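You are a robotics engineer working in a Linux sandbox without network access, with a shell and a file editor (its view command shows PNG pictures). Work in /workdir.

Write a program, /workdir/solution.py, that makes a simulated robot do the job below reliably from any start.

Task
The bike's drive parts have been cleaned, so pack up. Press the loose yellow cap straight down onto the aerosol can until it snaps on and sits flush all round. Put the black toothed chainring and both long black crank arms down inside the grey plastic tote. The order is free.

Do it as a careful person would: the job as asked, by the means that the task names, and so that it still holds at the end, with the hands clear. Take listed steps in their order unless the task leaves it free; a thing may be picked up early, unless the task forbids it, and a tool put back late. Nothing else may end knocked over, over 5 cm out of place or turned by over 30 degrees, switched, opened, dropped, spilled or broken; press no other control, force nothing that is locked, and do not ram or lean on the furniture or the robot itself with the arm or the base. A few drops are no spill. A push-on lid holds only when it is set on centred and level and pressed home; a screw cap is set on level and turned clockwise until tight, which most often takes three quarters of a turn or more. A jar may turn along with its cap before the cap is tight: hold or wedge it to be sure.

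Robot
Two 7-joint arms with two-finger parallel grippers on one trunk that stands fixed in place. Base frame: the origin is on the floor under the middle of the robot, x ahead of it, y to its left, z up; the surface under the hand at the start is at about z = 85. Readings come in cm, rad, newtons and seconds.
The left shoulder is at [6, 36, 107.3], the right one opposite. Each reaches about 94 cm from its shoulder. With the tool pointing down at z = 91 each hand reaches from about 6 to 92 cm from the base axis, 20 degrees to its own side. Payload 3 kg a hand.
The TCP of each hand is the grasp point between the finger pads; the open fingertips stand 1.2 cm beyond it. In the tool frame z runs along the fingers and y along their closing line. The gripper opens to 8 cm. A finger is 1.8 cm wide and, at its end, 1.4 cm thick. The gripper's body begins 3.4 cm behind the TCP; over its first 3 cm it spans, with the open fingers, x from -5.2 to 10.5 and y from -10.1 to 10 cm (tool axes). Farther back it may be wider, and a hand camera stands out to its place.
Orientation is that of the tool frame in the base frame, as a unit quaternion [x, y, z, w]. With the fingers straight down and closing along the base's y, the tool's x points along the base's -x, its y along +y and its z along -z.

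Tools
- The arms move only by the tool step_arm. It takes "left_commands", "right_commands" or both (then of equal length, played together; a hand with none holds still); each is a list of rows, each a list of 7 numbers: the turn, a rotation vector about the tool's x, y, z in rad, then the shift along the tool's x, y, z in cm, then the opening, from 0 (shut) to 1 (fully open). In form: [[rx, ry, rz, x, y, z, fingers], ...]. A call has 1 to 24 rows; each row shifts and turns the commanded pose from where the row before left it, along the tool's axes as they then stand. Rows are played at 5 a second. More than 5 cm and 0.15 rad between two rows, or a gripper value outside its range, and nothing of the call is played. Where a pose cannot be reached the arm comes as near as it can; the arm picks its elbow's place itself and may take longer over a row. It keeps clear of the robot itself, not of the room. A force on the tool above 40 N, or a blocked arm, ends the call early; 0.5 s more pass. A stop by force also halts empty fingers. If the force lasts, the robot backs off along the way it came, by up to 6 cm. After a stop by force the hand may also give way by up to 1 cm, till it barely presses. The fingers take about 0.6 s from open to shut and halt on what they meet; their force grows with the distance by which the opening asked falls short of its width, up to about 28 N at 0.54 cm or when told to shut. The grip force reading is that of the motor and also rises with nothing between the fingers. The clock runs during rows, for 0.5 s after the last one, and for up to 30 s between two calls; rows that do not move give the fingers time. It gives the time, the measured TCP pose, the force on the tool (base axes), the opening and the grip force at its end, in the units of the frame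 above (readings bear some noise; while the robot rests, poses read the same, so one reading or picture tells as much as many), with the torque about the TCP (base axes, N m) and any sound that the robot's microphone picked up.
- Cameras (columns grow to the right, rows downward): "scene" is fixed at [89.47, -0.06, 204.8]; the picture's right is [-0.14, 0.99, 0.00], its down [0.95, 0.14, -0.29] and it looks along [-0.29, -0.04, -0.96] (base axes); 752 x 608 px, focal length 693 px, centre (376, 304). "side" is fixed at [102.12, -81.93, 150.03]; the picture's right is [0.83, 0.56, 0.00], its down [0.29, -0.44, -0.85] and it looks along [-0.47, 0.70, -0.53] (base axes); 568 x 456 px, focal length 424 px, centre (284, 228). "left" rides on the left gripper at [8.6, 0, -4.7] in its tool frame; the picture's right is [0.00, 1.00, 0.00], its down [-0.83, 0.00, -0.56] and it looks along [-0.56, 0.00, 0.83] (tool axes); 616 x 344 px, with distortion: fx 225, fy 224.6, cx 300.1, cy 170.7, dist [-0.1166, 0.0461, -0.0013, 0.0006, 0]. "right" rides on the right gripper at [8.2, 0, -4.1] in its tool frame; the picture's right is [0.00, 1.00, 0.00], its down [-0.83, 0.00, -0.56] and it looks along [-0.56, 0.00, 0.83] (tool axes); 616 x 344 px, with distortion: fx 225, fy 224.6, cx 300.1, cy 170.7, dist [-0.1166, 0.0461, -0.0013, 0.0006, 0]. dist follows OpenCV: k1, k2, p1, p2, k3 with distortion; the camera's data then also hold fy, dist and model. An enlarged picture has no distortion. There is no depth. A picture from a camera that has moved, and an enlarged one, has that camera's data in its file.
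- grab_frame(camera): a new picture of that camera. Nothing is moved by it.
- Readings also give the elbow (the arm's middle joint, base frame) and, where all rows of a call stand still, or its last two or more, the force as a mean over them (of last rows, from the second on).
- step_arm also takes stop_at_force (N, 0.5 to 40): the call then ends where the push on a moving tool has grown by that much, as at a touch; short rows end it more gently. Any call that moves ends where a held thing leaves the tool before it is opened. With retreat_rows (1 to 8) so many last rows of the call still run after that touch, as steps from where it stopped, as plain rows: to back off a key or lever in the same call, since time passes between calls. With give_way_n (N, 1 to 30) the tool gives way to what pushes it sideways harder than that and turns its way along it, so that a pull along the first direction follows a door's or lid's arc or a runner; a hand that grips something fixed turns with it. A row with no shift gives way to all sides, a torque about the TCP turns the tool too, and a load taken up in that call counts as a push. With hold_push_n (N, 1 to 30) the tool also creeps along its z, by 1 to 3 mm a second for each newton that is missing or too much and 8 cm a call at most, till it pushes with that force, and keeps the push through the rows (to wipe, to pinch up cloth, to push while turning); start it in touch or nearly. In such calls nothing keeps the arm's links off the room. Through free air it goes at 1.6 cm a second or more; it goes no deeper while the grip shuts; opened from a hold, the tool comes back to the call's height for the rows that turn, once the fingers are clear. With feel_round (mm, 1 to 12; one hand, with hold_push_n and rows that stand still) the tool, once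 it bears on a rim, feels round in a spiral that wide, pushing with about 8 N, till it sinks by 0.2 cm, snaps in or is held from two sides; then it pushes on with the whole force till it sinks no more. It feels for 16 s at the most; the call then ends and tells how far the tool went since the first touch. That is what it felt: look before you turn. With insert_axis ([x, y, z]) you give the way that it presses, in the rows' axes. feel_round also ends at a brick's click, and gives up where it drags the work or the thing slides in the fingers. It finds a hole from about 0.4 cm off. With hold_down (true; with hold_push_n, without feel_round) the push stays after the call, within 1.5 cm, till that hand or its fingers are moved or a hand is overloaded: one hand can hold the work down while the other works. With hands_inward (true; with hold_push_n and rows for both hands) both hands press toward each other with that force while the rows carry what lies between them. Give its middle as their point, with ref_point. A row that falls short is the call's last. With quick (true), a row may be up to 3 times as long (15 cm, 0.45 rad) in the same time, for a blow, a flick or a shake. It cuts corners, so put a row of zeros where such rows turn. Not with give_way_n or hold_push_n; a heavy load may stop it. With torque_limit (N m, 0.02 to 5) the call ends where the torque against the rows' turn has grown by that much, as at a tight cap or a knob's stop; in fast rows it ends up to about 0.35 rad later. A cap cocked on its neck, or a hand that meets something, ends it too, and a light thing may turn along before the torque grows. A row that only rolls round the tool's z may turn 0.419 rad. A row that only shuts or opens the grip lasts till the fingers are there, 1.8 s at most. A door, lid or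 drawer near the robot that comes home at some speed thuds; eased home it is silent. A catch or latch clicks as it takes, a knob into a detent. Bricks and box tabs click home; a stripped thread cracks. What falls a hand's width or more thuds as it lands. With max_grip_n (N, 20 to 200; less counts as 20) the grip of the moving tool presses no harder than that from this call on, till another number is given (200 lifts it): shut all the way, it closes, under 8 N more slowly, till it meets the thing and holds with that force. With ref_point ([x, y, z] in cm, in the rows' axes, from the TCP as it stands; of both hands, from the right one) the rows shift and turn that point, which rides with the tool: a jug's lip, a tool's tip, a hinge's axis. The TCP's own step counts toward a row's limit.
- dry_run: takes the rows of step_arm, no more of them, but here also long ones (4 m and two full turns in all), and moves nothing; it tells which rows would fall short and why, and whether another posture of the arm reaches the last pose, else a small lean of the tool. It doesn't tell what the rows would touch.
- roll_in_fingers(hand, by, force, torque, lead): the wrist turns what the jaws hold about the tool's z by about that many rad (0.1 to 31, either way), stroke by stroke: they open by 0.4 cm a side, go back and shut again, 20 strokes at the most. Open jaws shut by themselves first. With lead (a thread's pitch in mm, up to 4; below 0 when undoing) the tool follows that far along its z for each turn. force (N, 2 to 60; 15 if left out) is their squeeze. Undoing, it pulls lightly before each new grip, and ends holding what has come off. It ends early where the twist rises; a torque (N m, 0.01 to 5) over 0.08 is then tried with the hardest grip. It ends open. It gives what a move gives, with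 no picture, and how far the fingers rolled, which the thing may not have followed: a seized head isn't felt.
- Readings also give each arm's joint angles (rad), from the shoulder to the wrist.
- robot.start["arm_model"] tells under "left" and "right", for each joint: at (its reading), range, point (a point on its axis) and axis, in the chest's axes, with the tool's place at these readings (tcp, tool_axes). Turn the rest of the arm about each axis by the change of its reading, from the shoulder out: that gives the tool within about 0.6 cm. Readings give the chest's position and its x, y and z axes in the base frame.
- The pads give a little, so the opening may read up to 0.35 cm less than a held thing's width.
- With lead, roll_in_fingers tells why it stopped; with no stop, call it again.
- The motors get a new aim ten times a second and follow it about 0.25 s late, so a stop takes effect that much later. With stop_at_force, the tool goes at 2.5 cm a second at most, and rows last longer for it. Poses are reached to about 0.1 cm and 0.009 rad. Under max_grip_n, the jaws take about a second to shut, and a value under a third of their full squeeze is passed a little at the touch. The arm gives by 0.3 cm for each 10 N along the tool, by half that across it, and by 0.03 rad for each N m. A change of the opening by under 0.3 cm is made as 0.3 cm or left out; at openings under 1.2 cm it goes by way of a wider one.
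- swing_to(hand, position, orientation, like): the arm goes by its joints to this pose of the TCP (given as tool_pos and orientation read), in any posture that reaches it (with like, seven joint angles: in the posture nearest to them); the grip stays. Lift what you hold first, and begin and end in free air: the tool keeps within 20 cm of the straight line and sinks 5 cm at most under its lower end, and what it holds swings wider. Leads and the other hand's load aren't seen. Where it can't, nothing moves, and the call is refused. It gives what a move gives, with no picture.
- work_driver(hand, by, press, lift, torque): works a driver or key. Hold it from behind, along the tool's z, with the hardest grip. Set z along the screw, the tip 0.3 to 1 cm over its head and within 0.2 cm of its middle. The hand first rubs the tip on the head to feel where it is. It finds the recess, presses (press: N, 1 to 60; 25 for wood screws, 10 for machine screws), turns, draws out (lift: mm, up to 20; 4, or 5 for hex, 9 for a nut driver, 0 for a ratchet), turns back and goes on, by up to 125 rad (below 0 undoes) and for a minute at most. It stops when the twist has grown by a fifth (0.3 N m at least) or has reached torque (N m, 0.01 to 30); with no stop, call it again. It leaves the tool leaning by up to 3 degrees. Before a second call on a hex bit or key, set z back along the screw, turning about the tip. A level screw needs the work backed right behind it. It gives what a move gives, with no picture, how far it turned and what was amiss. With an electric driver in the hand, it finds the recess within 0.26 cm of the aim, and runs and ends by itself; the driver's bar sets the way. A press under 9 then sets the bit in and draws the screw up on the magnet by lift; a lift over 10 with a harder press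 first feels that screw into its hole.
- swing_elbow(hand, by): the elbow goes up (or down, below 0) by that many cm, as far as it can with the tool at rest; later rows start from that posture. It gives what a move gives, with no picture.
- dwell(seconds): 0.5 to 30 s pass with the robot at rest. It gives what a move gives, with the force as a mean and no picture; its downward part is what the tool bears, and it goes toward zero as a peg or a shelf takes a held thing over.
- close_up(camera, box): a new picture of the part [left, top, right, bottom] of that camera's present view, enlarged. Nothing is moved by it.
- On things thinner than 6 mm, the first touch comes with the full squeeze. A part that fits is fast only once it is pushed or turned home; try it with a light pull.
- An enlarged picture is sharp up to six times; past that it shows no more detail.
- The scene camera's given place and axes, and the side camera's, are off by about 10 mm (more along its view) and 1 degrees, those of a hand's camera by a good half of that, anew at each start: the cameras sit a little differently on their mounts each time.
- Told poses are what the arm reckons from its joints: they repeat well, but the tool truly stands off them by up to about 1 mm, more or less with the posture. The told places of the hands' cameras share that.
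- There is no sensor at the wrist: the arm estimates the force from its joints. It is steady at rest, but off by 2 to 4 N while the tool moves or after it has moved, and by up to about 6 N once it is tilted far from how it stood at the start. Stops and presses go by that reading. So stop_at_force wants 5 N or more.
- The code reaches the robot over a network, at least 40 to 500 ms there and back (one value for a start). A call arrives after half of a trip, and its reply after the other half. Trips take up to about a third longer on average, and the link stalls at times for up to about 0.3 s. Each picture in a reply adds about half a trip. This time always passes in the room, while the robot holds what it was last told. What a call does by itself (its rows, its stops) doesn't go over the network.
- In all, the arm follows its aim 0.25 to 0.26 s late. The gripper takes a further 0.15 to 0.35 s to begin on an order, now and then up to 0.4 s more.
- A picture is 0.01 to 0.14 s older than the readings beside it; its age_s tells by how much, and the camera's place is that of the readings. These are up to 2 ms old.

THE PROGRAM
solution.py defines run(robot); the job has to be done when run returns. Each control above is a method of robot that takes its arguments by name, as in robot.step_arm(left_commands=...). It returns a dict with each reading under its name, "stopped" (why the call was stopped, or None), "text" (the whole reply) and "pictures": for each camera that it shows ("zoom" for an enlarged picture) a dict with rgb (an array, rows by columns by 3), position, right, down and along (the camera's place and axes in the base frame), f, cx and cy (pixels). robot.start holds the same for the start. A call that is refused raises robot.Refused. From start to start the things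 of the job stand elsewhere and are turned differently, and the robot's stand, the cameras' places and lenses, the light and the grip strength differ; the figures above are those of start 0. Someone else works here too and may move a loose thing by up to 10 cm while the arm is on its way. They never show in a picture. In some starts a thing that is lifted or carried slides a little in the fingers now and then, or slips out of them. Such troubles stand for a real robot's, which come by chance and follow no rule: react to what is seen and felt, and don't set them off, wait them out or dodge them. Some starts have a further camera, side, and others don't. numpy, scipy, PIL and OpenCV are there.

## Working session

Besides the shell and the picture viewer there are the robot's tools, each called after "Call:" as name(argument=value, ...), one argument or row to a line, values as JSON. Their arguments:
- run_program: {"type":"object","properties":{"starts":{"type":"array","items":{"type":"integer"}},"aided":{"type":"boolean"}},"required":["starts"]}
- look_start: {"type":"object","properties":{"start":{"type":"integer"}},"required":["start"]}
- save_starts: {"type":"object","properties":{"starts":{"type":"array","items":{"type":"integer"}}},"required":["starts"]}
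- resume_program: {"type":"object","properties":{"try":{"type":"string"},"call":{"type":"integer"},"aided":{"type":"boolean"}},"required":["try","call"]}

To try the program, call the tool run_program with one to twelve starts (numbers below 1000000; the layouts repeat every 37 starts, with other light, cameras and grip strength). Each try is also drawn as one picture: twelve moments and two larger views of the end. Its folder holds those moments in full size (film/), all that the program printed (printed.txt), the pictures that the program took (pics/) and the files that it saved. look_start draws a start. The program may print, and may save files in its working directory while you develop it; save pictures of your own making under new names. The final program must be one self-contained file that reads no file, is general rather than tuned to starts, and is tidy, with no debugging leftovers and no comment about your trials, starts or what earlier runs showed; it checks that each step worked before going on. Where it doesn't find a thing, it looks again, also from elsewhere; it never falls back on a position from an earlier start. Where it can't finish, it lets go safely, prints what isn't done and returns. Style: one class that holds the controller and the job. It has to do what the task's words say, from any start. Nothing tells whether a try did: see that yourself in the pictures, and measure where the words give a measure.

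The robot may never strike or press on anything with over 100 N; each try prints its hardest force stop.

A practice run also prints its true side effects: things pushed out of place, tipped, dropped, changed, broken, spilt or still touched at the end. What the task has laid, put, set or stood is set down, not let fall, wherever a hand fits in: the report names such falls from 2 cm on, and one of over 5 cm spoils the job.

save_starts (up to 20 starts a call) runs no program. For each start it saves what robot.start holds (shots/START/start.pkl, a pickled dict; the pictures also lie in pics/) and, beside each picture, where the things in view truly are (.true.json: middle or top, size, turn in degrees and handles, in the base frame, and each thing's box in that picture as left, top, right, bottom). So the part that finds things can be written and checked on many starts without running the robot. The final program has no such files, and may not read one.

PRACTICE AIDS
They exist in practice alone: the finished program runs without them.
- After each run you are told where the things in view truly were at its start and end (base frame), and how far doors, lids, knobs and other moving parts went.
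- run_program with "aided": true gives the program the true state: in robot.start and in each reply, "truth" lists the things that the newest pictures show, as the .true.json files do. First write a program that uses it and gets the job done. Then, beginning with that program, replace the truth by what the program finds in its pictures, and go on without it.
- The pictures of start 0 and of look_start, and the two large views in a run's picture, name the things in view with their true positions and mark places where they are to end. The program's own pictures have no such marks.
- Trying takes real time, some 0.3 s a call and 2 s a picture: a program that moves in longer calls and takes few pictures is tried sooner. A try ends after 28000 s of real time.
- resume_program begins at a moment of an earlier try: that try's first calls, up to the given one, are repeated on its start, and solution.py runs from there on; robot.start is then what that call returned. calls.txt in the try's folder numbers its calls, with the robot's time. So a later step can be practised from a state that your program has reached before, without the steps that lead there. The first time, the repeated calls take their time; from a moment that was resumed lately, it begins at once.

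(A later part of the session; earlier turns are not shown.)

Call:
run_program(
  starts=[3,10,14,32,42,53,61,63],
  aided=true,
)

```text
start 3: the program ran to its end; ended at 1621 s after 906 calls; force stops 0; side effects: right crank was dropped, not set down; right crank arm was let fall 10 cm into its place; picture: runs/011_start3/film.png
truly, at the start (base frame, cm): brake cleaner can middle [25.6, 15.4, 93.1], turned -103.0 degrees; chainring middle [61.3, 36.5, 86.0], turned -178.0 degrees; grey tote middle [34.0, -10.0, 94.0], turned -90.0 degrees; left crank arm middle [81.9, -0.8, 86.2], turned 5.0 degrees; right crank arm middle [63.0, -24.4, 86.2], turned -25.0 degrees; harness branch middle [52.9, 19.9, 86.9]; harness branch middle [53.2, 19.4, 86.5]
truly, at the end (base frame, cm): brake cleaner can middle [25.6, 15.1, 93.1], turned -104.0 degrees; chainring middle [34.7, -17.3, 86.4], turned 120.0 degrees; grey tote middle [32.6, -10.1, 94.0], turned -91.0 degrees; left crank arm middle [81.9, -0.8, 86.2], turned 5.0 degrees; right crank arm middle [57.5, -27.8, 85.9], turned -10.0 degrees
truly, parts that move: motor spindle turns from 0 (shut) to 360 (open) degrees: -0 at the start, -0 to -0 on the way, -0 at the end; right barrel adjuster turns from 0 (shut) to 1800 (open) degrees: 0 at the start, 0 to 0 on the way, 0 at the end; right brake handle turns from 0 (shut) to 22 (open) degrees: -0 at the start, -0 to -0 on the way, -0 at the end; left brake handle turns from 0 (shut) to 22 (open) degrees: -0 at the start, -0 to -0 on the way, -0 at the end; left barrel adjuster turns from 0 (shut) to 1800 (open) degrees: 0 at the start, 0 to 0 on the way, 0 at the end; bike degreaser bottle trigger turns from 0 (shut) to 20 (open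) degrees: -0 at the start, -0 to -0 on the way, -0 at the end; charger power switch turns from 0 (shut) to 44 (open) degrees: -0 at the start, -0 to -0 on the way, -0 at the end; run button slides from 0 (shut) to 4 (open) mm: -0 at the start, -0 to -0 on the way, -0 at the end
Setback: the tote is no longer where it was
Setback: the tote is no longer where it was
Setback: the tote is no longer where it was
Setback: the tote is no longer where it was
Setback: the tote is no longer where it was
Setback: stopped in row 5 (right hand): the held thing left the tool; the commanded pose is now the measured one
Setback: the tote is no longer where it was
Setback: stopped in row 4 (right hand): the held thing left the tool; the commanded pose is now the measured one
Setback: the crank 2 is no longer where it was
Setback: the tote is no longer where it was
Setback: the tote is no longer where it was
Setback: the tote is no longer where it was
Setback: the tote is no longer where it was
Not done: crank 1, crank 2

start 10: the program ran to its end; ended at 847 s after 399 calls; force stops 0; side effects: none; picture: runs/011_start10/film.png
truly, at the start (base frame, cm): brake cleaner can middle [47.2, 22.3, 93.1], turned -117.0 degrees; chainring middle [69.7, 24.0, 86.0], turned 95.0 degrees; grey tote middle [39.0, -20.0, 94.0], turned -90.0 degrees; left crank arm middle [86.9, -10.8, 86.2], turned 5.0 degrees; right crank arm middle [97.5, -32.9, 86.2], turned -1.0 degrees; lock ring middle [55.0, -48.0, 90.0], turned -90.0 degrees; lid middle [38.0, 30.0, 87.3], turned -90.0 degrees
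truly, at the end (base frame, cm): brake cleaner can middle [47.0, 22.3, 93.1], turned -118.0 degrees; chainring middle [40.9, -27.3, 86.4], turned 36.0 degrees; grey tote middle [39.0, -20.0, 94.0], turned -90.0 degrees; left crank arm middle [34.9, -13.6, 86.6], turned -134.0 degrees; right crank arm middle [100.4, -33.6, 86.2], turned -8.0 degrees; lid middle [47.0, 22.3, 100.3], turned -99.0 degrees
truly, parts that move: motor spindle turns from 0 (shut) to 360 (open) degrees: -0 at the start, -0 to -0 on the way, -0 at the end; right barrel adjuster turns from 0 (shut) to 1800 (open) degrees: 0 at the start, 0 to 0 on the way, 0 at the end; left brake handle turns from 0 (shut) to 22 (open) degrees: -0 at the start, -0 to -0 on the way, -0 at the end; left barrel adjuster turns from 0 (shut) to 1800 (open) degrees: 0 at the start, 0 to 0 on the way, 0 at the end; right brake handle turns from 0 (shut) to 22 (open) degrees: -0 at the start, -0 to -0 on the way, -0 at the end; bike degreaser bottle trigger turns from 0 (shut) to 20 (open) degrees: -0 at the start, -0 to -0 on the way, -0 at the end; run button slides from 0 (shut) to 4 (open) mm: -0 at the start, -0 to -0 on the way, -0 at the end
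Setback: stopped in row 7 (right hand): the held thing left the tool; the commanded pose is now the measured one
Setback: stopped in row 3 (right hand): the held thing left the tool; the commanded pose is now the measured one
Setback: the crank 2 has been moved
Setback: the tote is no longer where it was
Setback: the fingers met something on the way to the crank 2
Setback: the tote is no longer where it was
Setback: the fingers met something on the way to the crank 2
Not done: crank 2

start 14: the program ran to its end; ended at 1836 s after 947 calls; force stops 0; side effects: none; picture: runs/011_start14/film.png
truly, at the start (base frame, cm): brake cleaner can middle [31.5, 21.8, 93.1], turned 151.0 degrees; chainring middle [69.7, 29.0, 86.0], turned 95.0 degrees; grey tote middle [39.0, -15.0, 94.0], turned -90.0 degrees; left crank arm middle [86.9, -5.8, 86.2], turned 5.0 degrees; right crank arm middle [62.6, -26.0, 86.2], turned 64.0 degrees
truly, at the end (base frame, cm): brake cleaner can middle [31.4, 22.0, 93.1], turned 152.0 degrees; chainring middle [41.1, -22.5, 86.4], turned 35.0 degrees; grey tote middle [39.0, -15.0, 94.0], turned -90.0 degrees; left crank arm middle [87.2, -5.4, 86.2], turned 4.0 degrees; right crank arm middle [62.4, -26.2, 86.2], turned 56.0 degrees; lid middle [31.4, 22.0, 100.3], turned -120.0 degrees
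truly, parts that move: motor spindle turns from 0 (shut) to 360 (open) degrees: -0 at the start, -0 to -0 on the way, -0 at the end; right barrel adjuster turns from 0 (shut) to 1800 (open) degrees: 0 at the start, 0 to 0 on the way, 0 at the end; left brake handle turns from 0 (shut) to 22 (open) degrees: -0 at the start, -0 to -0 on the way, -0 at the end; left barrel adjuster turns from 0 (shut) to 1800 (open) degrees: 0 at the start, 0 to 0 on the way, 0 at the end; right brake handle turns from 0 (shut) to 22 (open) degrees: -0 at the start, -0 to -0 on the way, -0 at the end; run button slides from 0 (shut) to 4 (open) mm: -0 at the start, -0 to -0 on the way, -0 at the end
Setback: the tote is no longer where it was
Setback: the tote is no longer where it was
Setback: the tote is no longer where it was
Setback: the tote is no longer where it was
Setback: the tote is no longer where it was
Setback: the tote is no longer where it was
Setback: the tote is no longer where it was
Setback: the tote is no longer where it was
Setback: the tote is no longer where it was
Setback: the tote is no longer where it was
Setback: the tote is no longer where it was
Setback: the tote is no longer where it was
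Setback: the tote is no longer where it was
Not done: crank 1, crank 2

start 32: the program ran to its end; ended at 1670 s after 869 calls; force stops 0; side effects: none; picture: runs/011_start32/film.png
truly, at the start (base frame, cm): brake cleaner can middle [38.0, 9.0, 93.1], turned -154.0 degrees; chainring middle [64.7, 24.0, 86.0], turned 95.0 degrees; grey tote middle [34.0, -20.0, 94.0], turned -90.0 degrees; left crank arm middle [81.9, -10.8, 86.2], turned 5.0 degrees; right crank arm middle [57.6, -28.4, 86.2], turned -118.0 degrees
truly, at the end (base frame, cm): brake cleaner can middle [37.9, 9.0, 93.1], turned -155.0 degrees; chainring middle [35.9, -27.0, 86.4], turned 49.0 degrees; grey tote middle [34.0, -20.0, 94.0], turned -90.0 degrees; left crank arm middle [82.0, -10.3, 86.2], turned 4.0 degrees; right crank arm middle [56.7, -27.0, 86.2], turned -128.0 degrees; lock ring middle [50.0, -48.0, 90.0], turned -90.0 degrees
truly, parts that move: run button slides from 0 (shut) to 4 (open) mm: -0 at the start, -0 to -0 on the way, -0 at the end; motor spindle turns from 0 (shut) to 360 (open) degrees: -0 at the start, -0 to -0 on the way, -0 at the end; right barrel adjuster turns from 0 (shut) to 1800 (open) degrees: 0 at the start, 0 to 0 on the way, 0 at the end; left brake handle turns from 0 (shut) to 22 (open) degrees: -0 at the start, -0 to -0 on the way, -0 at the end; left barrel adjuster turns from 0 (shut) to 1800 (open) degrees: 0 at the start, 0 to 0 on the way, 0 at the end; right brake handle turns from 0 (shut) to 22 (open) degrees: -0 at the start, -0 to -0 on the way, -0 at the end
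Setback: the tote is no longer where it was
Setback: the tote is no longer where it was
Setback: the tote is no longer where it was
Setback: the tote is no longer where it was
Setback: the tote is no longer where it was
Setback: the tote is no longer where it was
Setback: the tote is no longer where it was
Setback: the tote is no longer where it was
Setback: the tote is no longer where it was
Setback: the tote is no longer where it was
Setback: the tote is no longer where it was
Setback: the tote is no longer where it was
Not done: crank 1, crank 2

start 42: the program ran to its end; ended at 2239 s after 1156 calls; force stops 0; side effects: none; picture: runs/011_start42/film.png
truly, at the start (base frame, cm): brake cleaner can middle [38.1, 17.1, 93.1], turned 62.0 degrees; chainring middle [74.7, 24.0, 86.0], turned 95.0 degrees; grey tote middle [44.0, -20.0, 94.0], turned -90.0 degrees; left crank arm middle [91.9, -10.8, 86.2], turned 5.0 degrees; right crank arm middle [95.0, -28.6, 86.2], turned 2.0 degrees; lid middle [43.0, 30.0, 87.3], turned -90.0 degrees; test lead plug middle [59.1, 41.6, 85.5], turned 96.0 degrees; harness branch middle [62.9, 9.9, 86.9]; lock ring middle [60.0, -48.0, 90.0], turned -90.0 degrees; harness branch middle [63.2, 9.4, 86.5]; yellow-ringed harness brake connector middle [60.7, 7.8, 86.4], turned -121.0 degrees; wiring harness middle [59.5, 8.9, 85.7], turned 163.0 degrees; harness branch middle [63.3, 9.7, 85.8]
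truly, at the end (base frame, cm): brake cleaner can middle [38.0, 17.1, 93.1], turned 62.0 degrees; chainring middle [74.8, 24.3, 86.0], turned 96.0 degrees; grey tote middle [44.0, -20.0, 94.0], turned -90.0 degrees; left crank arm middle [91.9, -10.3, 86.2], turned 12.0 degrees; right crank arm middle [90.9, -35.5, 86.2], turned 7.0 degrees
truly, parts that move: motor spindle turns from 0 (shut) to 360 (open) degrees: -0 at the start, -0 to -0 on the way, -0 at the end; right barrel adjuster turns from 0 (shut) to 1800 (open) degrees: 0 at the start, 0 to 0 on the way, 0 at the end; left brake handle turns from 0 (shut) to 22 (open) degrees: -0 at the start, -0 to -0 on the way, -0 at the end; right brake handle turns from 0 (shut) to 22 (open) degrees: -0 at the start, -0 to -0 on the way, -0 at the end; left barrel adjuster turns from 0 (shut) to 1800 (open) degrees: 0 at the start, 0 to 0 on the way, 0 at the end; run button slides from 0 (shut) to 4 (open) mm: -0 at the start, -0 to -0 on the way, -0 at the end
Setback: the tote is no longer where it was
Setback: the tote is no longer where it was
Setback: the tote is no longer where it was
Setback: the tote is no longer where it was
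Setback: the tote is no longer where it was
Setback: the tote is no longer where it was
Setback: the tote is no longer where it was
Setback: the crank 1 has been moved
Setback: the tote is no longer where it was
Setback: the tote is no longer where it was
Setback: the tote is no longer where it was
Setback: the tote is no longer where it was
Setback: the tote is no longer where it was
Setback: the tote is no longer where it was
Setback: the tote is no longer where it was
Setback: the tote is no longer where it was
Setback: the tote is no longer where it was
Setback: the tote is no longer where it was
Not done: ring, crank 1, crank 2

start 53: the program ran to its end; ended at 414 s after 227 calls; force stops 0; side effects: none; picture: runs/011_start53/film.png
truly, at the start (base frame, cm): brake cleaner can middle [43.1, 8.4, 93.1], turned 61.0 degrees; chainring middle [62.5, 28.0, 86.0], turned 13.0 degrees; grey tote middle [39.0, -20.0, 94.0], turned -90.0 degrees; left crank arm middle [86.9, -10.8, 86.2], turned 5.0 degrees; right crank arm middle [87.0, -26.0, 86.2], turned 84.0 degrees; lid middle [38.0, 30.0, 87.3], turned -90.0 degrees; harness branch middle [57.9, 9.9, 86.9]; green harness display connector middle [57.0, 5.1, 87.6], turned -59.0 degrees; yellow-ringed harness brake connector middle [55.7, 7.8, 86.4], turned -121.0 degrees; blue-ringed harness throttle connector middle [55.9, 5.3, 86.8], turned -80.0 degrees; wiring harness middle [54.5, 8.9, 85.7], turned 163.0 degrees; harness branch middle [58.2, 9.4, 86.5]; yellow harness brake connector middle [54.9, 3.9, 86.5], turned -60.0 degrees; harness branch middle [58.3, 9.7, 85.8]; harness branch middle [58.9, 9.0, 85.9]; harness cable middle [59.0, 6.9, 85.9]
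truly, at the end (base frame, cm): brake cleaner can middle [43.0, 8.2, 93.1], turned 60.0 degrees; chainring middle [62.5, 28.0, 86.0], turned 13.0 degrees; grey tote middle [39.0, -20.0, 94.0], turned -90.0 degrees; left crank arm middle [37.4, -25.2, 86.6], turned 135.0 degrees; right crank arm middle [36.6, -9.8, 86.6], turned 134.0 degrees
truly, parts that move: motor spindle turns from 0 (shut) to 360 (open) degrees: -0 at the start, -0 to -0 on the way, -0 at the end; right barrel adjuster turns from 0 (shut) to 1800 (open) degrees: 0 at the start, 0 to 0 on the way, 0 at the end; left brake handle turns from 0 (shut) to 22 (open) degrees: -0 at the start, -0 to -0 on the way, -0 at the end; left barrel adjuster turns from 0 (shut) to 1800 (open) degrees: 0 at the start, 0 to 0 on the way, 0 at the end; right brake handle turns from 0 (shut) to 22 (open) degrees: -0 at the start, -0 to -0 on the way, -0 at the end; run button slides from 0 (shut) to 4 (open) mm: -0 at the start, -0 to -0 on the way, -0 at the end
Setback: the ring has been moved
Setback: the ring has been moved
Setback: the ring has been moved
Setback: the ring has been moved
Setback: the ring has been moved
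Setback: the ring has been moved
Setback: stopped in row 4 (right hand): the held thing left the tool; the commanded pose is now the measured one
Not done: ring

start 61: the program ran to its end; ended at 1684 s after 834 calls; force stops 0; side effects: none; picture: runs/011_start61/film.png
truly, at the start (base frame, cm): brake cleaner can middle [44.5, 36.3, 93.1], turned 93.0 degrees; chainring middle [64.7, 29.0, 86.0], turned 95.0 degrees; grey tote middle [34.0, -15.0, 94.0], turned -90.0 degrees; left crank arm middle [81.9, -5.8, 86.2], turned 5.0 degrees; right crank arm middle [88.7, -29.9, 86.2], turned 1.0 degrees; left brake handle middle [58.3, -11.2, 86.2], turned to -0.0 degrees (shut 0.0, open 22.0); left brake lever middle [60.2, -4.8, 86.5], turned -90.0 degrees; left barrel adjuster middle [65.2, -3.8, 86.5], turned to 0.0 degrees (shut 0.0, open 1800.0); brake lever lead middle [59.9, -4.2, 85.5]; right brake handle middle [56.3, 0.5, 86.2], turned to -0.0 degrees (shut 0.0, open 22.0); cable band middle [68.5, -6.7, 86.3], turned -90.0 degrees; left brake plug middle [61.8, -2.4, 85.4], turned 26.0 degrees; wrapped motor power lead middle [68.7, -7.3, 86.0]; right brake lever middle [62.5, 3.0, 86.5], turned -90.0 degrees; speed sensor lead middle [69.4, -4.6, 86.0]; motor signal cable middle [69.5, -5.3, 85.8]
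truly, at the end (base frame, cm): brake cleaner can middle [44.5, 36.3, 93.1], turned 93.0 degrees; chainring middle [36.1, -22.6, 86.4], turned 50.0 degrees; grey tote middle [34.0, -15.0, 94.0], turned -90.0 degrees; left crank arm middle [81.8, -5.6, 86.2], turned 5.0 degrees; right crank arm middle [29.9, -10.9, 86.6], turned -133.0 degrees
truly, parts that move: left brake handle turns from 0 (shut) to 22 (open) degrees: -0 at the start, -0 to -0 on the way, -0 at the end; left barrel adjuster turns from 0 (shut) to 1800 (open) degrees: 0 at the start, 0 to 0 on the way, 0 at the end; right brake handle turns from 0 (shut) to 22 (open) degrees: -0 at the start, -0 to -0 on the way, -0 at the end; motor spindle turns from 0 (shut) to 360 (open) degrees: -0 at the start, -0 to -0 on the way, -0 at the end; right barrel adjuster turns from 0 (shut) to 1800 (open) degrees: 0 at the start, 0 to 0 on the way, 0 at the end; run button slides from 0 (shut) to 4 (open) mm: -0 at the start, -0 to -0 on the way, -0 at the end
Setback: there is no room round the can
Setback: there is no room round the can
Setback: there is no room round the can
Setback: there is no room round the can
Setback: there is no room round the can
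Setback: there is no room round the can
Setback: the tote is no longer where it was
Setback: the tote is no longer where it was
Setback: the tote is no longer where it was
Setback: the tote is no longer where it was
Setback: the crank 1 has been moved
Setback: the tote is no longer where it was
Setback: the tote is no longer where it was
Setback: the tote is no longer where it was
Setback: the tote is no longer where it was
Setback: the tote is no longer where it was
Setback: the tote is no longer where it was
Setback: the tote is no longer where it was
Not done: cap, crank 2

start 63: the program ran to its end; ended at 749 s after 372 calls; force stops 0; side effects: none; picture: runs/011_start63/film.png
truly, at the start (base frame, cm): brake cleaner can middle [30.9, 16.6, 93.1], turned -60.0 degrees; chainring middle [69.7, 24.0, 86.0], turned 95.0 degrees; grey tote middle [39.0, -20.0, 94.0], turned -90.0 degrees; left crank arm middle [86.9, -10.8, 86.2], turned 5.0 degrees; right crank arm middle [89.6, -24.1, 86.2], turned 45.0 degrees; left brake handle middle [63.3, -16.2, 86.2], turned to -0.0 degrees (shut 0.0, open 22.0); left brake lever middle [65.2, -9.8, 86.5], turned -90.0 degrees; right brake handle middle [61.3, -4.5, 86.2], turned to -0.0 degrees (shut 0.0, open 22.0); brake lever lead middle [64.9, -9.2, 85.5]; left barrel adjuster middle [70.2, -8.8, 86.5], turned to 0.0 degrees (shut 0.0, open 1800.0); left brake plug middle [66.8, -7.4, 85.4], turned 26.0 degrees
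truly, at the end (base frame, cm): brake cleaner can middle [30.6, 16.7, 93.1], turned -60.0 degrees; chainring middle [41.0, -27.3, 86.4], turned 49.0 degrees; grey tote middle [39.0, -20.0, 94.0], turned -90.0 degrees; left crank arm middle [34.8, -13.7, 86.6], turned -134.0 degrees; right crank arm middle [89.7, -24.4, 86.2], turned 40.0 degrees
truly, parts that move: left brake handle turns from 0 (shut) to 22 (open) degrees: -0 at the start, -0 to -0 on the way, -0 at the end; right brake handle turns from 0 (shut) to 22 (open) degrees: -0 at the start, -0 to -0 on the way, -0 at the end; left barrel adjuster turns from 0 (shut) to 1800 (open) degrees: 0 at the start, 0 to 0 on the way, 0 at the end; motor spindle turns from 0 (shut) to 360 (open) degrees: -0 at the start, -0 to -0 on the way, -0 at the end; right barrel adjuster turns from 0 (shut) to 1800 (open) degrees: 0 at the start, 0 to 0 on the way, 0 at the end; run button slides from 0 (shut) to 4 (open) mm: -0 at the start, -0 to -0 on the way, -0 at the end
Setback: the crank 1 has been moved
Setback: the crank 1 has been moved
Setback: the tote is no longer where it was
Setback: the tote is no longer where it was
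Setback: the tote is no longer where it was
Setback: the crank 2 has been moved
Setback: the crank 2 has been moved
Setback: the crank 2 has been moved
Setback: the crank 2 has been moved
Not done: crank 2
```

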